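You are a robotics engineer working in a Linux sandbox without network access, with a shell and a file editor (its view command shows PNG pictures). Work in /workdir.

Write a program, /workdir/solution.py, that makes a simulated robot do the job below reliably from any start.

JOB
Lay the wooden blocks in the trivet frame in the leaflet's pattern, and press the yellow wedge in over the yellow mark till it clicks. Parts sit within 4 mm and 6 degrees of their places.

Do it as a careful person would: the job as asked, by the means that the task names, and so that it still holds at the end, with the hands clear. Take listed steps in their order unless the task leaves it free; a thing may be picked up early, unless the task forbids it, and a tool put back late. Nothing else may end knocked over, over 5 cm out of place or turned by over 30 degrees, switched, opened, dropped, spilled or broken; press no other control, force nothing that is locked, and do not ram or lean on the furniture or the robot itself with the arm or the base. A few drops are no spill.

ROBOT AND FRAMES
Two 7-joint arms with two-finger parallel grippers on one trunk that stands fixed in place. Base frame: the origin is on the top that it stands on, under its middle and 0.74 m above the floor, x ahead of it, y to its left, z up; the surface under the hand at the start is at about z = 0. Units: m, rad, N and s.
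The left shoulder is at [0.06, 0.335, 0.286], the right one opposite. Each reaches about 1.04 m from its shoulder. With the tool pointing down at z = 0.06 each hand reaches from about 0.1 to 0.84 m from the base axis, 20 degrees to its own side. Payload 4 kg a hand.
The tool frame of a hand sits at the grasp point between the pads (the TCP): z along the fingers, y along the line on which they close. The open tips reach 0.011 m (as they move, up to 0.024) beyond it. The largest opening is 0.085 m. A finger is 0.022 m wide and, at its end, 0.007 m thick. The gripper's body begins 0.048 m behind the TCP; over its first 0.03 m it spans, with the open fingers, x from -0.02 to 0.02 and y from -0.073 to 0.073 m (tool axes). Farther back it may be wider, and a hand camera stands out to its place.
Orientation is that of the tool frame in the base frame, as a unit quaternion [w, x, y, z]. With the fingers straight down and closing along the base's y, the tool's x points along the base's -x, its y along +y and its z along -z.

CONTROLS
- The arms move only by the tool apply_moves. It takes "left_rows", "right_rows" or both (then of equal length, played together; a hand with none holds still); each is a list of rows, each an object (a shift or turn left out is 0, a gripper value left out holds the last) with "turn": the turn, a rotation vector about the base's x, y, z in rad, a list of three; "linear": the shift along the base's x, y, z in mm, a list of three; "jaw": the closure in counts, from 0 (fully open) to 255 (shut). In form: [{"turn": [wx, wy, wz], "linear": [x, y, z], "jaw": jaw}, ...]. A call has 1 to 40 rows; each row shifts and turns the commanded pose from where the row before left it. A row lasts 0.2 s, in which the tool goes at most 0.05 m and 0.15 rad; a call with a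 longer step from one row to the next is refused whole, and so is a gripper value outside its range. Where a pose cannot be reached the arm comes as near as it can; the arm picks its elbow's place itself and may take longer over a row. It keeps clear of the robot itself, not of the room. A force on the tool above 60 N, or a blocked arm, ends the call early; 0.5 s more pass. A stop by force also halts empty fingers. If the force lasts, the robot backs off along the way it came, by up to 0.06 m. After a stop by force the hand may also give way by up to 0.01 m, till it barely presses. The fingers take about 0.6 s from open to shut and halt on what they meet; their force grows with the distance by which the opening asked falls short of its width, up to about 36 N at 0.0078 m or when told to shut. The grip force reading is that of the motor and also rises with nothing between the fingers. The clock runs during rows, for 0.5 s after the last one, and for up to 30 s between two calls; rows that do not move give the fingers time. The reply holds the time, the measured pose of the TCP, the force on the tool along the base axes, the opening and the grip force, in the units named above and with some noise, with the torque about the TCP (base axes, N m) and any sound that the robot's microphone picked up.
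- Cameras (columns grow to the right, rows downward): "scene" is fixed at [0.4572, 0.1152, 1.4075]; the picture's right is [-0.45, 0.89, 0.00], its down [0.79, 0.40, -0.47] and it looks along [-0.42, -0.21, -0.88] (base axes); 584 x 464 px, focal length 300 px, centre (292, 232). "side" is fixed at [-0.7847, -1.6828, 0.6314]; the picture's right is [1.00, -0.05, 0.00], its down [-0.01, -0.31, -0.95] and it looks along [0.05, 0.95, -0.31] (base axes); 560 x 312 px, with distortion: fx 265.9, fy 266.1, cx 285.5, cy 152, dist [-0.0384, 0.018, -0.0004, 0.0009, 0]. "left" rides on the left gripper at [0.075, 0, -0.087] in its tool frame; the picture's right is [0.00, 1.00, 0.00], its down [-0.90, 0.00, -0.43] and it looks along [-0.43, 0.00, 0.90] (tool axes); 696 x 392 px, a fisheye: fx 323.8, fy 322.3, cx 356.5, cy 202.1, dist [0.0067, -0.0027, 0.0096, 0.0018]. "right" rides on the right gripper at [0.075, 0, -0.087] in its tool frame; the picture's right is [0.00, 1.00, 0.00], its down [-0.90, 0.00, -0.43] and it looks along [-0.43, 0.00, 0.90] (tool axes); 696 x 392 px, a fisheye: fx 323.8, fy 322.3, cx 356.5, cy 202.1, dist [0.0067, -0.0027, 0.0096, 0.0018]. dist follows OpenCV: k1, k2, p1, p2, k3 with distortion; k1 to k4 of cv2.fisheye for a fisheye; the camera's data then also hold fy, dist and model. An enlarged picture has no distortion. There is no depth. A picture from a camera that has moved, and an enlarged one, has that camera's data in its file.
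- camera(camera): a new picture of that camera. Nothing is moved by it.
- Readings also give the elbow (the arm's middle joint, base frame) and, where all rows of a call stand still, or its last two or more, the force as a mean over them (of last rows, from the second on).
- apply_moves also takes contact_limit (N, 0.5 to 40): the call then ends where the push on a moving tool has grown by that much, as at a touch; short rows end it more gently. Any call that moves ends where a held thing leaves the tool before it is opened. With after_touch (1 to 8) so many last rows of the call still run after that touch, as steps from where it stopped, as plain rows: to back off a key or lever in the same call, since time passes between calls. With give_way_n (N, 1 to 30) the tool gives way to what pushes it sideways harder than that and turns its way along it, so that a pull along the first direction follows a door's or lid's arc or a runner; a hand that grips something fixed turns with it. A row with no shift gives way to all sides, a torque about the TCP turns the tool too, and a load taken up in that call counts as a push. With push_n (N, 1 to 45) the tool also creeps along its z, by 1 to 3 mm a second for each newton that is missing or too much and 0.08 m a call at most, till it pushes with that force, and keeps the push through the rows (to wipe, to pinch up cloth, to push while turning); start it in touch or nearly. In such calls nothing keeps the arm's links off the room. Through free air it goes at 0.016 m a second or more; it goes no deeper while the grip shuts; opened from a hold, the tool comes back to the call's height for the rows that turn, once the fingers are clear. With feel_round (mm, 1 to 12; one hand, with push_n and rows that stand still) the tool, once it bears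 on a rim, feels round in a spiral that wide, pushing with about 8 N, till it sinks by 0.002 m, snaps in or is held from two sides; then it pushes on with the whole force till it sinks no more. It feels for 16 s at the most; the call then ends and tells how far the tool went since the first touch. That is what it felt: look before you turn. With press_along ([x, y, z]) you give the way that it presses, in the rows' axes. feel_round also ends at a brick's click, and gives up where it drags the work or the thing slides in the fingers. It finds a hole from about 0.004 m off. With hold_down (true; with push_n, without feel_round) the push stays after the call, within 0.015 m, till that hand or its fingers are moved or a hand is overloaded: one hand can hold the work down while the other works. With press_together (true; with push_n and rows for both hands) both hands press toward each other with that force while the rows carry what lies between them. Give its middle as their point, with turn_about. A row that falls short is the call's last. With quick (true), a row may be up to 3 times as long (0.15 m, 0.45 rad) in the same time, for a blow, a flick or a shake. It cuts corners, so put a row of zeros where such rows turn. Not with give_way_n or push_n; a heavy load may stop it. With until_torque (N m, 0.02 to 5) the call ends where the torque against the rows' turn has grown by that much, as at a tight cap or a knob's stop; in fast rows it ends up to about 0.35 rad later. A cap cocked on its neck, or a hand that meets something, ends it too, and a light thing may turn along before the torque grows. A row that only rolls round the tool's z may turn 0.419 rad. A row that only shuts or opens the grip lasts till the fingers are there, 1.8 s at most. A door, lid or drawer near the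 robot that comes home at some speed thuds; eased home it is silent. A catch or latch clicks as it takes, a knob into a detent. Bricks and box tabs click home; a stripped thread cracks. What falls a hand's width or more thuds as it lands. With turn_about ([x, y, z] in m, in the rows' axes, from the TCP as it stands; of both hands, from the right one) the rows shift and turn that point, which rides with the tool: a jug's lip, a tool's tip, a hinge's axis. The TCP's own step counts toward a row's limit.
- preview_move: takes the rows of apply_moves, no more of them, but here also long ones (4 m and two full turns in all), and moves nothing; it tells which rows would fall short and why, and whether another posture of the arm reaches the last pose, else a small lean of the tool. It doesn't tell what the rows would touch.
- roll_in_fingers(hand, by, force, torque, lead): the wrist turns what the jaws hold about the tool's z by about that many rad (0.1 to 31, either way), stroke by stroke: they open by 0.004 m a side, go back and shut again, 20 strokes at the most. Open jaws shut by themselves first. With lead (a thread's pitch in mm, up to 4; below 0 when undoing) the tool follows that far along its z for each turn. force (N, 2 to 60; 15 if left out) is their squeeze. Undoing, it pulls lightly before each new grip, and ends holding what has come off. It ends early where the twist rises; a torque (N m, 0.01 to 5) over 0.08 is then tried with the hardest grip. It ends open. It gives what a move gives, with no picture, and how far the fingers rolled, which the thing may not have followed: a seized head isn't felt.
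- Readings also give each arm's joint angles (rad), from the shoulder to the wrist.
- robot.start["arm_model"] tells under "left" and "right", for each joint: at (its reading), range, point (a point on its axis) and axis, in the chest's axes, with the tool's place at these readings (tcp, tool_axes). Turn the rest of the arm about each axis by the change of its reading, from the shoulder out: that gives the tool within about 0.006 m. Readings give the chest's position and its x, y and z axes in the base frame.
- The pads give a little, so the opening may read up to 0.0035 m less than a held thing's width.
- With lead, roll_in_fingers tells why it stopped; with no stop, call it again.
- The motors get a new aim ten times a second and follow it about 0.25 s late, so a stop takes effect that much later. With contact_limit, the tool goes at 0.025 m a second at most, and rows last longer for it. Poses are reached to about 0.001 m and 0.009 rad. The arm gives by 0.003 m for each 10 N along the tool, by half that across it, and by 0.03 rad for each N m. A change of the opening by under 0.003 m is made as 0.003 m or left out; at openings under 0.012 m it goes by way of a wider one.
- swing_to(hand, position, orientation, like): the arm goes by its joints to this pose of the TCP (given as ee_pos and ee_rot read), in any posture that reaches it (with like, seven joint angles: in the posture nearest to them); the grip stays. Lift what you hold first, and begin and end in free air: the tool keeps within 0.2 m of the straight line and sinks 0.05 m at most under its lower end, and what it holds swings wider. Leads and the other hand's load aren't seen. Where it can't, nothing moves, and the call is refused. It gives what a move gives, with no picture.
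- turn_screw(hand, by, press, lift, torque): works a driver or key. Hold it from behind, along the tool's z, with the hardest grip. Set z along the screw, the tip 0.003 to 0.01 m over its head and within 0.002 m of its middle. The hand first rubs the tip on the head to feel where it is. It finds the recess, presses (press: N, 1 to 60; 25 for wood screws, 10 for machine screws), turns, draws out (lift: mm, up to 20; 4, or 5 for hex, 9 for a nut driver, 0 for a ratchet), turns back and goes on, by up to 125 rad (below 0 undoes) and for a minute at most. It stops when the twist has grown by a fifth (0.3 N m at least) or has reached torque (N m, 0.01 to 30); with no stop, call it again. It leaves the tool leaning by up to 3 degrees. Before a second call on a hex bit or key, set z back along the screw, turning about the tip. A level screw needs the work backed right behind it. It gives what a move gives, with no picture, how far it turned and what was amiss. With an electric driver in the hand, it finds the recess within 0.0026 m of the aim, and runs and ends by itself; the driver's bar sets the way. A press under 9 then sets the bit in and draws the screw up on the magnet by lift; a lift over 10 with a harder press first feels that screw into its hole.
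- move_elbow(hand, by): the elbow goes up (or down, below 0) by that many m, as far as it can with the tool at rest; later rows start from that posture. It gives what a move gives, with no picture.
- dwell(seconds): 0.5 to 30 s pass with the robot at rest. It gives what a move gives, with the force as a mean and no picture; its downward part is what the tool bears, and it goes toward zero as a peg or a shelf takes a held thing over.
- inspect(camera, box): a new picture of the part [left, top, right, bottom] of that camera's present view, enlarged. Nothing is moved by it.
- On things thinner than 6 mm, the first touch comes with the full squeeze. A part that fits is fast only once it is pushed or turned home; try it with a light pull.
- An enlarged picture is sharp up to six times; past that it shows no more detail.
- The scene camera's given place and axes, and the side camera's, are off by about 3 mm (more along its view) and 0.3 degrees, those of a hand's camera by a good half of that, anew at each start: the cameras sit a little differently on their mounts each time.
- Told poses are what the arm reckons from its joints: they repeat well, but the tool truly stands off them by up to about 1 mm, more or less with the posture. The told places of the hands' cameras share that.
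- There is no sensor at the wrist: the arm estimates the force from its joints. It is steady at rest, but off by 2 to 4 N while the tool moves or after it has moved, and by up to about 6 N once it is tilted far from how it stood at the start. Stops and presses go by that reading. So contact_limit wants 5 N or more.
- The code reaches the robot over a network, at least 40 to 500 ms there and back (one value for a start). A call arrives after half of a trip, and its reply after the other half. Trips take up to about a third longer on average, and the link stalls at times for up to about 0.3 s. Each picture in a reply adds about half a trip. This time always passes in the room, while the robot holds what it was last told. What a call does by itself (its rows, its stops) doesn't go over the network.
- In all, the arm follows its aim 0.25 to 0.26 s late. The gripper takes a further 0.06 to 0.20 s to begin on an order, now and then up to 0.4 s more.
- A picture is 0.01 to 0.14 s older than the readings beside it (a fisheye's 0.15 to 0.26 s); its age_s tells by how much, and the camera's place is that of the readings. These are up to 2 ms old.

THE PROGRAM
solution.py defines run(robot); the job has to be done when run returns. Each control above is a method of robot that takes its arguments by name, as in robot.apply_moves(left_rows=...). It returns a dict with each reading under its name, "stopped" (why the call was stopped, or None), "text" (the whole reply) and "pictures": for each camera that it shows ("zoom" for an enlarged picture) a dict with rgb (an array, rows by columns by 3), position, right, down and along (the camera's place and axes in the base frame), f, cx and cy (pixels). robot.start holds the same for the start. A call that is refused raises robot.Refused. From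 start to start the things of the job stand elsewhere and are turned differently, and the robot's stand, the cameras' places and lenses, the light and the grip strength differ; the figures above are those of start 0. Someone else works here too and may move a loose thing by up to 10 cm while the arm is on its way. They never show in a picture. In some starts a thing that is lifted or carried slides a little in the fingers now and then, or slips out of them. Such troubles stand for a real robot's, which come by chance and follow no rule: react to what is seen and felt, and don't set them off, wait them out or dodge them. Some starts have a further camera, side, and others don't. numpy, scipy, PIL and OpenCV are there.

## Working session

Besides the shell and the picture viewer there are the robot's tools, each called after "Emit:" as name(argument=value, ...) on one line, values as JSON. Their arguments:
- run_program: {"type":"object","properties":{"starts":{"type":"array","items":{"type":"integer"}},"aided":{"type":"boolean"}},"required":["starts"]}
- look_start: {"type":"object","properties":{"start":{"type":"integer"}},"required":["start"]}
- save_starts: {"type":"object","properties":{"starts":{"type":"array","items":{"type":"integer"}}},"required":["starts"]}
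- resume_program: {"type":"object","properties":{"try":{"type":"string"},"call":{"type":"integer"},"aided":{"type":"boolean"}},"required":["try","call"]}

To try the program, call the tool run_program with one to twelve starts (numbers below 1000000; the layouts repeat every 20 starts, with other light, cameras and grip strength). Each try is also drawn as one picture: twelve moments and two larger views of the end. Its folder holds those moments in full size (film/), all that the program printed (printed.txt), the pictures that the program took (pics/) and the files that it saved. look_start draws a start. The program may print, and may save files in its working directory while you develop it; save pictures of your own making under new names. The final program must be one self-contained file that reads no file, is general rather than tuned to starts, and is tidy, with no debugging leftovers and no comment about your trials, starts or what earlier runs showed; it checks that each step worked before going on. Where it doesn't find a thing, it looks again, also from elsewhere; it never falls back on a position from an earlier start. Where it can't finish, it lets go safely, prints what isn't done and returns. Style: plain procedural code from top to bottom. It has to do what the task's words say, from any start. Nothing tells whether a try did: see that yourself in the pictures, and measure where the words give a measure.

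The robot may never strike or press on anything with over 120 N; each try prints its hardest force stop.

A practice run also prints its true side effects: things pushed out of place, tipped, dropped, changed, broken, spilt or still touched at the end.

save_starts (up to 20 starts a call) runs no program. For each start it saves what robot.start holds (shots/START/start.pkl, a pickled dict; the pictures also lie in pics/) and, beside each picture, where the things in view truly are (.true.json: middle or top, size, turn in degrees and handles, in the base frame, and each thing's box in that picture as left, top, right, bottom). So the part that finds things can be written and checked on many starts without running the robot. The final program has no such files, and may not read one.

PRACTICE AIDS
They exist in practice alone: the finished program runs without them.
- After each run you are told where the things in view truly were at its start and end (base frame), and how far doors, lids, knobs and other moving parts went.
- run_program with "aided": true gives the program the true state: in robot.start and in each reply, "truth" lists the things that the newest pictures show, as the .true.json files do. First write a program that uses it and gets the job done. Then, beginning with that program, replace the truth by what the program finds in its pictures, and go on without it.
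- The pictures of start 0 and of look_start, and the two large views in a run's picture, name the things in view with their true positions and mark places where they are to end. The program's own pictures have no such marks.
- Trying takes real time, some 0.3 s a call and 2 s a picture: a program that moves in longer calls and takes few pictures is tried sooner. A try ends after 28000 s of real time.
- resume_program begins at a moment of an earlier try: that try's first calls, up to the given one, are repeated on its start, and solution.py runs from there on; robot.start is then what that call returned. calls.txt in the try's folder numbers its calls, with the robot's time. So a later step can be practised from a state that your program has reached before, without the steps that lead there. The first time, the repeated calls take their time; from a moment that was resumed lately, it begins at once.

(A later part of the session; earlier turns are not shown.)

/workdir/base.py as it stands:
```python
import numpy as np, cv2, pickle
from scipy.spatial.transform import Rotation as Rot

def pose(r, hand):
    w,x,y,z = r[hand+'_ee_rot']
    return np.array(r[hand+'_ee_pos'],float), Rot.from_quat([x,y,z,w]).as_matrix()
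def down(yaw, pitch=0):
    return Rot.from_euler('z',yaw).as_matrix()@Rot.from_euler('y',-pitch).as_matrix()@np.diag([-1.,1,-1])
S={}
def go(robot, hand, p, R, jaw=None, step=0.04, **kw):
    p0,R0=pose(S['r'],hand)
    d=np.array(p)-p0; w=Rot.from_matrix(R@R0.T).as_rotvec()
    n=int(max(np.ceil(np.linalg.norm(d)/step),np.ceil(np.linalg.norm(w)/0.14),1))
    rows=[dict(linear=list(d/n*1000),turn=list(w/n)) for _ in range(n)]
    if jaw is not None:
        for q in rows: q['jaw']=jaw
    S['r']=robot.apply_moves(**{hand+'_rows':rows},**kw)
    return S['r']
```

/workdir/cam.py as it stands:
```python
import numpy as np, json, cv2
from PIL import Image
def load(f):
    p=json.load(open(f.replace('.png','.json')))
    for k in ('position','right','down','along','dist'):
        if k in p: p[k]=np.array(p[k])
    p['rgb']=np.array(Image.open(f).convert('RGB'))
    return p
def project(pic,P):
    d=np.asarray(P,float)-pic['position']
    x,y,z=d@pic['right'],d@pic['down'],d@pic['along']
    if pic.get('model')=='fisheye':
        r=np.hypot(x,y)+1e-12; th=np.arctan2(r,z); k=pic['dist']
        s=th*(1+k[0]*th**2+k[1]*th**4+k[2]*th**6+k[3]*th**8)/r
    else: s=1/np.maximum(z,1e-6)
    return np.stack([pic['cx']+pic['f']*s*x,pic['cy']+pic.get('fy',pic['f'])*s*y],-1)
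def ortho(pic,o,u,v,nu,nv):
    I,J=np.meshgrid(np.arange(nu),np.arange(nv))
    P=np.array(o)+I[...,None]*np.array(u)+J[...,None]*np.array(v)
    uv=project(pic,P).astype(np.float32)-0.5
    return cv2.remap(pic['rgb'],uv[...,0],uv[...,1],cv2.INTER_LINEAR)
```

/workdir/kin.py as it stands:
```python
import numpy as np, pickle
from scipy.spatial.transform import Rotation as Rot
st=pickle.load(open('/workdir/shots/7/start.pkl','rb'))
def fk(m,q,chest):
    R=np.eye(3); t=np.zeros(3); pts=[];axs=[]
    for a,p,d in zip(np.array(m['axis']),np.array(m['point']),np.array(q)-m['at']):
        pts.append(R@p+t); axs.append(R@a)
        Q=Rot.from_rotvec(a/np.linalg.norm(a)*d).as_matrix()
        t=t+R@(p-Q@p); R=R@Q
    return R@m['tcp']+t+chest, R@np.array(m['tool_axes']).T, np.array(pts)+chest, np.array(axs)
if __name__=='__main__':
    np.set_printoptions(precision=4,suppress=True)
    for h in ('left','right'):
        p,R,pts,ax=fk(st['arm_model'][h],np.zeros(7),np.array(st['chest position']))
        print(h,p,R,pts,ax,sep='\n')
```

View /workdir/pics/a.jpg

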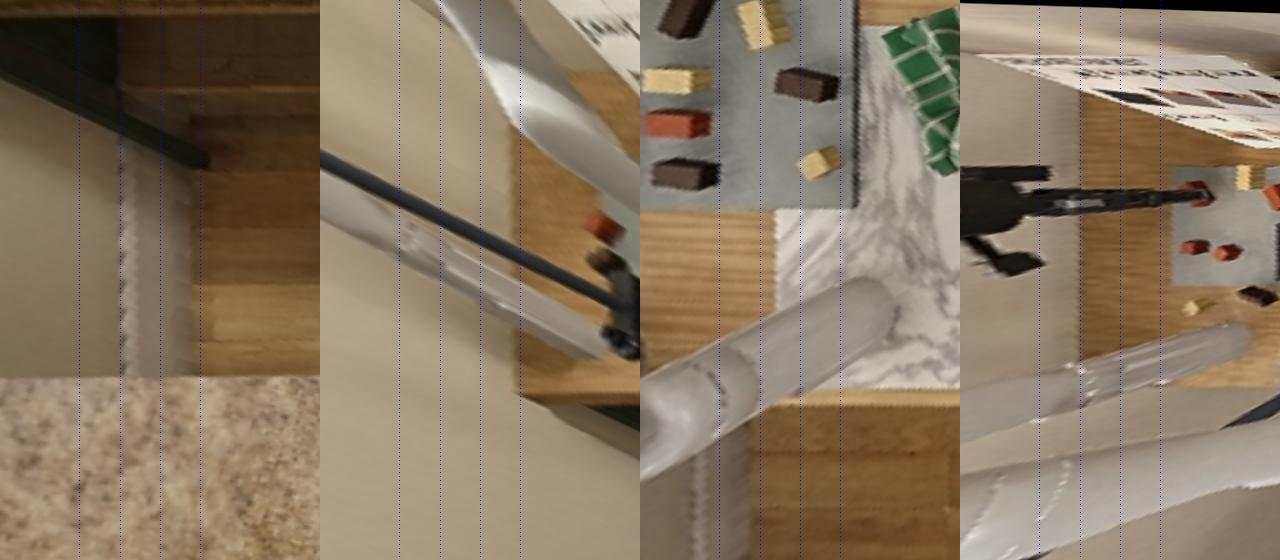

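```bash
cd /workdir; python3 -c "
from kin import *
np.set_printoptions(precision=2,suppress=True,linewidth=160)
for s in (3,4,5):
    d=pickle.load(open(f'runs/006_start{s}/data.pkl','rb')); m=d['start']['arm_model']
    print(s,'start',d['start']['left_joint angles'])
    for v in d['views']:
        if v['tag']!='fingers':
            p,R,pts,ax=fk(m[v['hand']],v['q'],np.array([0,0,.2857]))
            print(s,v['hand'][0],v['tag'][:1],'tcp',p,'elbow',pts[3],'wrist',pts[5],'q',np.array(v['q']))
"
```

```text
3 start [-0.604, 0.466, -1.45, 1.517, 0.463, 1.566, 2.306]
3 l s tcp [0.43 0.3  0.29] elbow [0.31 0.49 0.58] wrist [0.56 0.3  0.57] q [-0.53  0.81 -1.25  1.32  0.49  1.87  2.47]
3 r s tcp [ 0.43 -0.32  0.29] elbow [ 0.26 -0.37  0.65] wrist [ 0.56 -0.32  0.57] q [-0.19  0.52 -0.34  1.34  0.11  1.74  2.99]
3 l s tcp [0.43 0.04 0.29] elbow [0.39 0.3  0.55] wrist [0.56 0.04 0.57] q [ 0.11  0.92 -1.14  0.99  0.42  1.86  2.1 ]
3 r s tcp [ 0.43 -0.45  0.29] elbow [ 0.25 -0.48  0.63] wrist [ 0.56 -0.45  0.57] q [-0.63  0.63 -0.73  1.28  0.38  1.82  3.06]
3 l s tcp [0.43 0.42 0.29] elbow [0.28 0.55 0.57] wrist [0.56 0.42 0.57] q [-0.76  0.83 -1.27  1.29  0.61  1.95  2.7 ]
3 r s tcp [ 0.43 -0.08  0.29] elbow [ 0.34 -0.3   0.6 ] wrist [ 0.56 -0.08  0.57] q [ 0.12  0.75 -0.76  1.09  0.18  1.78  2.35]
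3 l ('close',) tcp [0.16 0.39 0.12] elbow [0.25 0.61 0.54] wrist [0.37 0.4  0.34] q [-0.95  0.95 -1.13  2.24  0.61  1.38  2.4 ]
3 l ('close',) tcp [0.15 0.41 0.11] elbow [0.01 0.64 0.56] wrist [0.23 0.61 0.34] q [-1.71  0.87 -1.01  2.22  0.37  1.15  2.29]
3 l ('close',) tcp [0.18 0.22 0.12] elbow [0.41 0.25 0.5 ] wrist [0.26 0.03 0.35] q [ 0.25  1.06 -1.23  2.11  0.65  1.54  2.34]
3 l ('close',) tcp [0.19 0.24 0.12] elbow [0.36 0.5  0.53] wrist [0.4  0.24 0.35] q [-0.47  0.98 -1.15  2.13  0.41  1.22  2.13]
4 start [0.319, 0.443, 0.668, 1.553, -0.284, 1.244, -2.747]
4 l s tcp [0.43 0.3  0.29] elbow [0.26 0.24 0.64] wrist [0.56 0.3  0.57] q [ 0.44  0.54  0.64  1.37 -0.23  1.76 -2.94]
4 r s tcp [ 0.43 -0.32  0.29] elbow [ 0.27 -0.4   0.64] wrist [ 0.56 -0.32  0.57] q [-0.31  0.56 -0.55  1.34  0.18  1.75  2.9 ]
4 l s tcp [0.43 0.09 0.29] elbow [0.25 0.07 0.56] wrist [0.56 0.09 0.57] q [ 0.97  0.84  1.23  1.16 -0.75  2.05 -3.06]
4 r s tcp [ 0.43 -0.43  0.29] elbow [ 0.26 -0.46  0.63] wrist [ 0.56 -0.43  0.57] q [-0.55  0.61 -0.65  1.29  0.33  1.8   3.06]
4 l s tcp [0.43 0.42 0.29] elbow [0.32 0.21 0.59] wrist [0.56 0.42 0.57] q [ 0.45  0.74  1.23  1.35 -0.39  1.84 -2.38]
4 r s tcp [ 0.43 -0.08  0.29] elbow [ 0.34 -0.3   0.6 ] wrist [ 0.56 -0.08  0.57] q [ 0.14  0.73 -0.7   1.09  0.15  1.78  2.37]
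4 l ('close',) tcp [0.19 0.21 0.12] elbow [0.05 0.02 0.57] wrist [0.26 0.01 0.35] q [ 1.64  0.8   0.96  2.11 -0.26  1.23 -2.39]
4 l ('close',) tcp [0.2  0.23 0.12] elbow [0.24 0.06 0.55] wrist [0.41 0.23 0.35] q [ 1.01  0.89  1.12  2.15 -0.58  1.48 -2.54]
5 start [0.417, 0.541, -0.513, 1.03, 0.255, 1.627, 2.288]
5 l s tcp [0.43 0.3  0.29] elbow [0.27 0.39 0.65] wrist [0.56 0.3  0.57] q [-0.24  0.55 -0.5   1.34  0.15  1.74  2.88]
5 r s tcp [ 0.43 -0.32  0.29] elbow [ 0.32 -0.52  0.55] wrist [ 0.56 -0.32  0.57] q [ 2.47 -0.9   1.68  1.38  0.6   1.94  2.4 ]
5 l s tcp [0.43 0.04 0.29] elbow [0.33 0.25 0.6 ] wrist [0.56 0.04 0.57] q [ 0.3   0.75 -0.53  0.99  0.06  1.81  2.39]
5 r s tcp [ 0.43 -0.45  0.29] elbow [ 0.28 -0.58  0.54] wrist [ 0.56 -0.45  0.57] q [ 2.25 -0.93  1.67  1.33  0.73  2.04  2.67]
5 l s tcp [0.43 0.42 0.29] elbow [0.26 0.45 0.64] wrist [0.56 0.42 0.57] q [-0.53  0.59 -0.62  1.3   0.3   1.79  3.06]
5 r s tcp [ 0.43 -0.08  0.29] elbow [ 0.39 -0.34  0.54] wrist [ 0.56 -0.08  0.57] q [ 3.06 -0.93  1.83  1.13  0.51  1.88  2.08]
5 l ('close',) tcp [0.15 0.13 0.11] elbow [0.33 0.15 0.55] wrist [ 0.23 -0.06  0.34] q [ 0.62  0.9  -0.86  1.9   0.43  1.41  2.59]
5 l ('close',) tcp [0.17 0.15 0.12] elbow [0.35 0.34 0.59] wrist [0.38 0.15 0.34] q [-0.    0.76 -0.74  2.11  0.01  1.02  2.39]
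5 r ('close',) tcp [ 0.18 -0.32  0.12] elbow [ 0.23 -0.65  0.51] wrist [ 0.36 -0.42  0.34] q [ 2.02 -1.03  1.88  2.31  0.52  1.22  2.04]
5 r ('close',) tcp [ 0.17 -0.3   0.11] elbow [ 0.42 -0.43  0.48] wrist [ 0.33 -0.16  0.34] q [ 2.84 -1.11  1.8   2.31  0.69  1.49  2.17]
```

```bash
cd /workdir; cat base.py cam.py > solution.py; cat >> solution.py <<'E'
def run(robot):
    S['r']=robot.start
    def swing(h,p,R,like):
        x,y,z,w=Rot.from_matrix(R).as_quat()
        S['r']=robot.swing_to(hand=h,position=list(p),orientation=[w,x,y,z],like=like)
        print(S['r']['clock'],S['r'][h+'_joint angles'],S['r'][h+'_elbow'],S['r']['stopped'])
    go(robot,'left',[0.35,0.25,0.35],down(0)); go(robot,'right',[0.35,-0.25,0.35],down(0))
    swing('left',[0.32,0.30,0.33],down(np.pi/2),[0,0.1,0,1.7,0,1.3,1.57])
    swing('right',[0.32,-0.30,0.33],down(-np.pi/2),[0,0.1,0,1.7,0,1.3,1.57])
    go(robot,'left',[0.32,0.12,0.15],down(np.pi/2),jaw=160)
    print(S['r']['left_joint angles'],S['r']['left_elbow'])
    r=robot.move_elbow(hand='left',by=0.2); print(r['text']); S['r']=r
    go(robot,'right',[0.32,-0.05,0.20],down(np.pi/2*0.999,1.1)@np.eye(3)) if False else None
    go(robot,'right',[0.32,-0.25,0.25],down(-np.pi/2))
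    Rr=Rot.from_euler('x',1.2).as_matrix()@down(-np.pi/2)
    Rr=Rot.from_euler('x',1.75).as_matrix()@down(-np.pi/2)
    go(robot,'right',[0.32,-0.02,0.27],Rr); robot.dwell(seconds=1)
    robot.camera(camera='right'); robot.inspect(camera='right',box=[200,0,520,300])
    print(S['r']['left_ee_pos'],S['r']['right_ee_pos'])
    go(robot,'right',[0.32,-0.1,0.27],Rr)
    go(robot,'left',[0.32,0.12,0.15],down(np.pi*.999))
    go(robot,'right',[0.32,-0.02,0.27],Rr); robot.dwell(seconds=1)
    robot.camera(camera='right'); robot.inspect(camera='right',box=[200,0,520,300])
    print(S['r']['left_ee_pos'],S['r']['left_joint angles'])
    go(robot,'right',[0.32,-0.25,0.25],down(-np.pi/2))
    go(robot,'left',[0.25,0.05,0.2],down(np.pi*.999,0.5)); robot.dwell(seconds=1); robot.camera(camera='left')
E
```

```text
(no output)
```

Emit:
run_program(starts=[5])

```text
start 5: the program ran to its end; ended at 40 s after 21 calls; force stops 0; side effects: none; picture: runs/007_start5/film.png
truly, at the start (base frame, m): trivet frame middle [0.285, -0.13, 0.019], turned -90.0 degrees; long walnut block middle [0.259, -0.516, 0.021], turned -124.0 degrees; long maple block middle [0.459, -0.206, 0.021], turned 90.0 degrees; long cherry block middle [0.296, -0.297, 0.021], turned -113.0 degrees; square maple block middle [0.147, 0.15, 0.011], turned -80.0 degrees; long cherry block middle [0.307, 0.239, 0.021], turned -38.0 degrees; long walnut block middle [0.384, -0.283, 0.021], turned -66.0 degrees; square maple block middle [0.159, -0.316, 0.011], turned 104.0 degrees; square cherry block middle [0.31, 0.037, 0.021], turned 76.0 degrees; long walnut block middle [0.222, 0.233, 0.021], turned -63.0 degrees; long maple block middle [0.394, -0.512, 0.021], turned -106.0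 degrees; square cherry block middle [0.296, 0.088, 0.021], turned 1.0 degrees; long maple block middle [0.431, -0.021, 0.021], turned 12.0 degrees; long cherry block middle [0.395, 0.056, 0.021], turned 44.0 degrees; long walnut block middle [0.157, -0.457, 0.011], turned 144.0 degrees; locking wedge middle [0.451, -0.107, 0.017], turned -101.0 degrees
truly, at the end (base frame, m): trivet frame middle [0.285, -0.13, 0.019], turned -90.0 degrees; long walnut block middle [0.259, -0.516, 0.021], turned -124.0 degrees; long maple block middle [0.459, -0.206, 0.021], turned 90.0 degrees; long cherry block middle [0.296, -0.297, 0.021], turned -113.0 degrees; square maple block middle [0.147, 0.15, 0.011], turned -80.0 degrees; long cherry block middle [0.307, 0.239, 0.021], turned -38.0 degrees; long walnut block middle [0.384, -0.283, 0.021], turned -66.0 degrees; square maple block middle [0.159, -0.316, 0.011], turned 104.0 degrees; square cherry block middle [0.31, 0.037, 0.021], turned 76.0 degrees; long walnut block middle [0.222, 0.233, 0.021], turned -63.0 degrees; long maple block middle [0.394, -0.512, 0.021], turned -106.0 degrees; square cherry block middle [0.296, 0.088, 0.021], turned 1.0 degrees; long maple block middle [0.431, -0.021, 0.021], turned 12.0 degrees; long cherry block middle [0.395, 0.056, 0.021], turned 44.0 degrees; long walnut block middle [0.157, -0.457, 0.011], turned 144.0 degrees; locking wedge middle [0.451, -0.107, 0.017], turned -101.0 degrees
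8.3 [0.0, -0.103, -0.099, 1.881, -0.009, 1.367, 1.48] [0.0159, 0.3349, 0.7039] None
14.2 [0.096, -0.108, -0.017, 1.887, 0.003, 1.363, 1.463] [0.0149, -0.3403, 0.704] None
[0.436, 0.307, -0.298, 2.094, 0.129, 0.756, 0.756] [0.1759, 0.282, 0.688]
clock: 17.8
left_ee_pos: [0.3203, 0.1198, 0.1502]
left_ee_rot: [0.001, 0.707, -0.707, 0.001]
left_contact_force: [-0.4, 0.9, 0.0]
left_moment: [-0.17, -0.09, -0.1]
left_width: 0.0315
left_grasp_force: 0.1
left_joint angles: [0.435, 0.307, -0.298, 2.093, 0.129, 0.757, 0.757]
left_elbow: [0.1757, 0.2819, 0.6872]
left hand out of reach, approached as far as the arm can: row 1
right_ee_pos: [0.3204, -0.3001, 0.33]
right_ee_rot: [0.002, 0.705, 0.709, -0.001]
right_contact_force: [-0.1, 1.6, 0.3]
right_moment: [-0.37, -0.03, -0.11]
right_width: 0.0853
right_grasp_force: 0.1
right_joint angles: [0.096, -0.108, -0.017, 1.887, 0.003, 1.363, 1.463]
right_elbow: [0.0149, -0.3403, 0.704]
chest position: [0.0001, -0.0, 0.2857]
chest axes: [[1.0, 0.0, 0.0], [0.0, 1.0, 0.0], [0.0, 0.0, 1.0]]
[0.3204, 0.1199, 0.1503] [0.3206, -0.0198, 0.2707]
[0.3206, 0.1199, 0.1504] [0.71, 0.288, 0.044, 2.101, -0.019, 0.754, -0.648]
```

```bash
cd /workdir && ls && ls src runs && cat src/00_head.py src/10_see.py && ls runs/007_start5/pics
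```

```text
base.py
cam.py
kin.py
lib_truth.py
m1.py
m2.py
mont.py
pics
runs
shots
solution.py
src
start0
t2.py
t3.py
t_fing.py
runs:
002_start7
003_start7
004_start3
004_start7
005_start7
006_start0
006_start1
006_start2
006_start3
006_start4
006_start5
007_start5

src:
00_head.py
10_see.py
"""Lays the wooden blocks in the trivet frame as the leaflet shows and locks them with the wedge."""
import itertools

import cv2
import numpy as np
from scipy import ndimage
from scipy.spatial import ConvexHull
from scipy.spatial.transform import Rotation

FAINT = 1.0
CAMERA = np.array([[0, -0.9026, -0.4305, 0.075], [1, 0, 0, 0], [0, -0.4305, 0.9026, -0.087], [0, 0, 0, 1]])
# ---------------------------------------------------------------- geometry

def unit(v):
    return np.asarray(v, float) / np.linalg.norm(v)


def rot(vector):
    return cv2.Rodrigues(np.asarray(vector, float))[0]


def turn_between(a, b):
    return Rotation.from_matrix(b[:3, :3] @ a[:3, :3].T).as_rotvec()


def pose(place=(0, 0, 0), axes=np.eye(3)):
    T = np.eye(4)
    T[:3, :3], T[:3, 3] = axes, place
    return T


def yawed(angle):
    return rot([0, 0, angle])


def heading(v):
    return np.arctan2(v[1], v[0])


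def wrap(angle, period=2 * np.pi):
    return (angle + period / 2) % period - period / 2


def inv(T):
    return pose(-T[:3, :3].T @ T[:3, 3], T[:3, :3].T)


def at(T, points):
    return np.asarray(points, float) @ T[:3, :3].T + T[:3, 3]


def shifted(T, shift):
    return pose(T[:3, 3] + shift, T[:3, :3])


def outline(edges, spacing, chamfer=0.0):
    """Points along edges, each given by its two ends and the normals of its two faces."""
    rows = []
    for number, (a, b, n1, n2) in enumerate(edges):
        a, b = np.array(a, float), np.array(b, float)
        count = max(int(np.linalg.norm(b - a) / spacing), 2)
        for s in np.linspace(0, 1, count + 2)[1:-1]:
            rows.append([*(a + s * (b - a)), *unit(b - a), *n1, *n2, number])
    rows = np.array(rows)
    return dict(points=rows[:, :3], along=rows[:, 3:6], n1=rows[:, 6:9], n2=rows[:, 9:12],
                edge=rows[:, 12].astype(int), chamfer=chamfer)


def prism(length, section):
    """The edges of a bar along x with this convex, anticlockwise (y, z) section."""
    h, n = length / 2, len(section)
    sides = np.roll(section, -1, 0) - section
    normals = [unit([0, dz, -dy]) for dy, dz in sides]
    edges = [([-h, *section[i]], [h, *section[i]], normals[i - 1], normals[i]) for i in range(n)]
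    return edges + [([s * h, *section[i]], [s * h, *section[(i + 1) % n]], normals[i], [s, 0, 0])
                    for i in range(n) for s in (-1, 1)]


def box_edges(half):
    return prism(2 * half[0], np.array([[-1, -1], [1, -1], [1, 1], [-1, 1]]) * half[1:])


# ---------------------------------------------------------------- pictures

def make_view(picture, width, offset):
    """A hand camera's picture, with the tool's pose and the camera's corrected place."""
    axes = np.array([picture["right"], picture["down"], picture["along"]]).T
    tool = pose(picture["position"], axes) @ inv(CAMERA)
    return dict(picture, axes=axes, tool=tool, eye=at(tool, CAMERA[:3, 3] + offset),
                image=cv2.GaussianBlur(picture["rgb"].astype(np.float32), (0, 0), 0.7),
                hand=[(tool @ T, half) for T, half in finger_boxes(width)])


def project(view, points):
    x, y, z = np.moveaxis((points - view["eye"]) @ view["axes"], -1, 0)
    if view.get("model") == "fisheye":
        r = np.hypot(x, y) + 1e-12
        angle = np.minimum(np.arctan2(r, z), 1.4)
        scale = angle * np.polyval([*view["dist"][::-1], 1], angle ** 2) / r
    else:
        scale = 1 / np.maximum(z, 1e-3)
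    return np.stack([view["cx"] + view["f"] * scale * x,
                     view["cy"] + view.get("fy", view["f"]) * scale * y], -1) - 0.5


def sample(view, pixels):
    grid = pixels.reshape(len(pixels), -1, 2).astype(np.float32)
    colours = cv2.remap(view["image"], grid, None, cv2.INTER_LINEAR, borderMode=cv2.BORDER_REPLICATE)
    return colours.reshape(*pixels.shape[:-1], 3)


def in_sight(view, points, boxes=()):
    """Which points lie in the picture and behind neither the fingers nor one of the boxes."""
    rows, columns = view["image"].shape[:2]
    pixels = project(view, points)
    seen = (pixels > 4).all(-1) & (pixels < [columns - 5, rows - 5]).all(-1)
    if view.get("model") == "fisheye":
        seen &= np.hypot(*np.moveaxis(pixels - [view["cx"], view["cy"]], -1, 0)) < 0.47 * columns
    for T, half in [*view["hand"], *boxes]:
        eye = (view["eye"] - T[:3, 3]) @ T[:3, :3]
        ray = (points - view["eye"]) @ T[:3, :3] + 1e-12
        a, b = (-half - eye) / ray, (half - eye) / ray
        enter, leave = np.minimum(a, b).max(-1), np.maximum(a, b).min(-1)
        seen &= ~((enter < leave) & (enter < 1) & (leave > 0))
    return seen


def visible_edges(view, shape, T, boxes):
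    """The shape's edge points that this view shows, their directions, numbers and which are rim."""
    to_eye = at(inv(T), view["eye"]) - shape["points"]
    n1, n2 = shape["n1"], shape["n2"]
    f1, f2 = (n1 * to_eye).sum(1), (n2 * to_eye).sum(1)
    rim = (f1 > 0) != (f2 > 0)
    share = np.where(rim, (f1 > 0) == (f1 + f2 > 0), 0.5)[:, None]
    points = at(T, shape["points"] - shape["chamfer"] * (share * n1 + (1 - share) * n2))
    keep = ((f1 > 0) | (f2 > 0)) & in_sight(view, points, boxes)
    return points[keep], shape["along"][keep] @ T[:3, :3].T, shape["edge"][keep], rim[keep]


def find_edges(view, points, along, reach):
    """Across each edge point, the offset (m) to the best step in colour, and that step's strength."""
    pixels = project(view, points)
    slope = np.stack([project(view, points + e) - pixels for e in 1e-4 * np.eye(3)], -1) / 1e-4
    tangent = np.einsum("nij,nj->ni", slope, along)
    tangent /= np.linalg.norm(tangent, axis=1, keepdims=True) + 1e-9
    normal = tangent[:, ::-1] * [-1, 1]
    pull = np.einsum("ni,nij->nj", normal, slope)
    scale = np.linalg.norm(pull, axis=1)
    reach = np.maximum(reach * scale, 1.5)
    steps = np.arange(-int(reach.max()) - 3, int(reach.max()) + 4)
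    spots = (pixels[:, None, None] + steps[:, None, None] * normal[:, None, None]
             + np.array([-1.5, 0, 1.5])[:, None] * tangent[:, None, None])
    colours = sample(view, spots).mean(2)
    strength = (np.linalg.norm(colours[:, 2:] - colours[:, :-2], axis=2)
                / np.sqrt(colours[:, 1:-1].mean(2) + 25))
    before, here, after = strength[:, :-2], strength[:, 1:-1], strength[:, 2:]
    steps = steps[2:-2]
    rating = here * ((here >= before) & (here >= after)) * np.exp(-(steps / reach[:, None]) ** 2)
    best = np.arange(len(points)), rating.argmax(1)
    bend = np.maximum(2 * here[best] - before[best] - after[best], 1e-6)
    offset = steps[best[1]] + np.clip((after[best] - before[best]) / (2 * bend), -0.5, 0.5)
    return offset / scale, here[best] * (rating[best] > 0), pull / scale[:, None], scale


def fit(views, shape, T, reaches, sigma, boxes=(), prior=None):
    """Moves the shape's pose onto the edges in the views.

    sigma tells how far the pose may lie off the prior: three shifts along and three turns
    about the prior's axes. Returns the pose and the share of the outline that the views bear out.
    """
    prior = T if prior is None else prior
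    A, stiffness = prior[:3, :3], np.diag(1 / np.square(sigma))
    for reach in reaches:
        rows = []
        for number, view in enumerate(views):
            points, along, edge, rim = visible_edges(view, shape, T, boxes)
            if len(points):
                offset, strength, pull, scale = find_edges(view, points, along, reach)
                rows.append(np.column_stack([pull @ A, np.cross(points - T[:3, 3], pull) @ A, offset,
                                             strength, scale, rim, edge + 100 * number]))
        if sum(len(r) for r in rows) < 12:
            return T, 0.0
        rows = np.vstack(rows)
        J, (offset, strength, scale, rim, edge) = rows[:, :6], rows[:, 6:].T
        noise = np.hypot(0.0004, 0.7 / scale)
        trust = strength ** 2 / (strength ** 2 + FAINT ** 2) * np.where(rim, 1, 0.4)
        off = np.r_[(T[:3, 3] - prior[:3, 3]) @ A, turn_between(prior, T) @ A]
        step = np.zeros(6)
        for _ in range(4):
            weight = trust / noise ** 2 / (1 + ((offset - J @ step) / np.maximum(noise, reach / 3)) ** 2) ** 2
            step = np.linalg.solve(J.T @ (J * weight[:, None]) + stiffness, J.T @ (weight * offset) - stiffness @ off)
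        T = pose(T[:3, 3] + A @ step[:3], rot(A @ step[3:]) @ T[:3, :3])
    borne = trust * np.exp(-((offset - J @ step) / (1.5 * noise)) ** 2)
    return T, borne.sum() / np.where(rim, 1, 0.4).sum()
000_left.json
000_left.png
000_right.json
000_right.png
000_scene.json
000_scene.png
000_side.json
000_side.png
013_right.json
013_right.png
014_zoom.json
014_zoom.png
020_right.json
020_right.png
021_zoom.json
021_zoom.png
026_left.json
026_left.png
```

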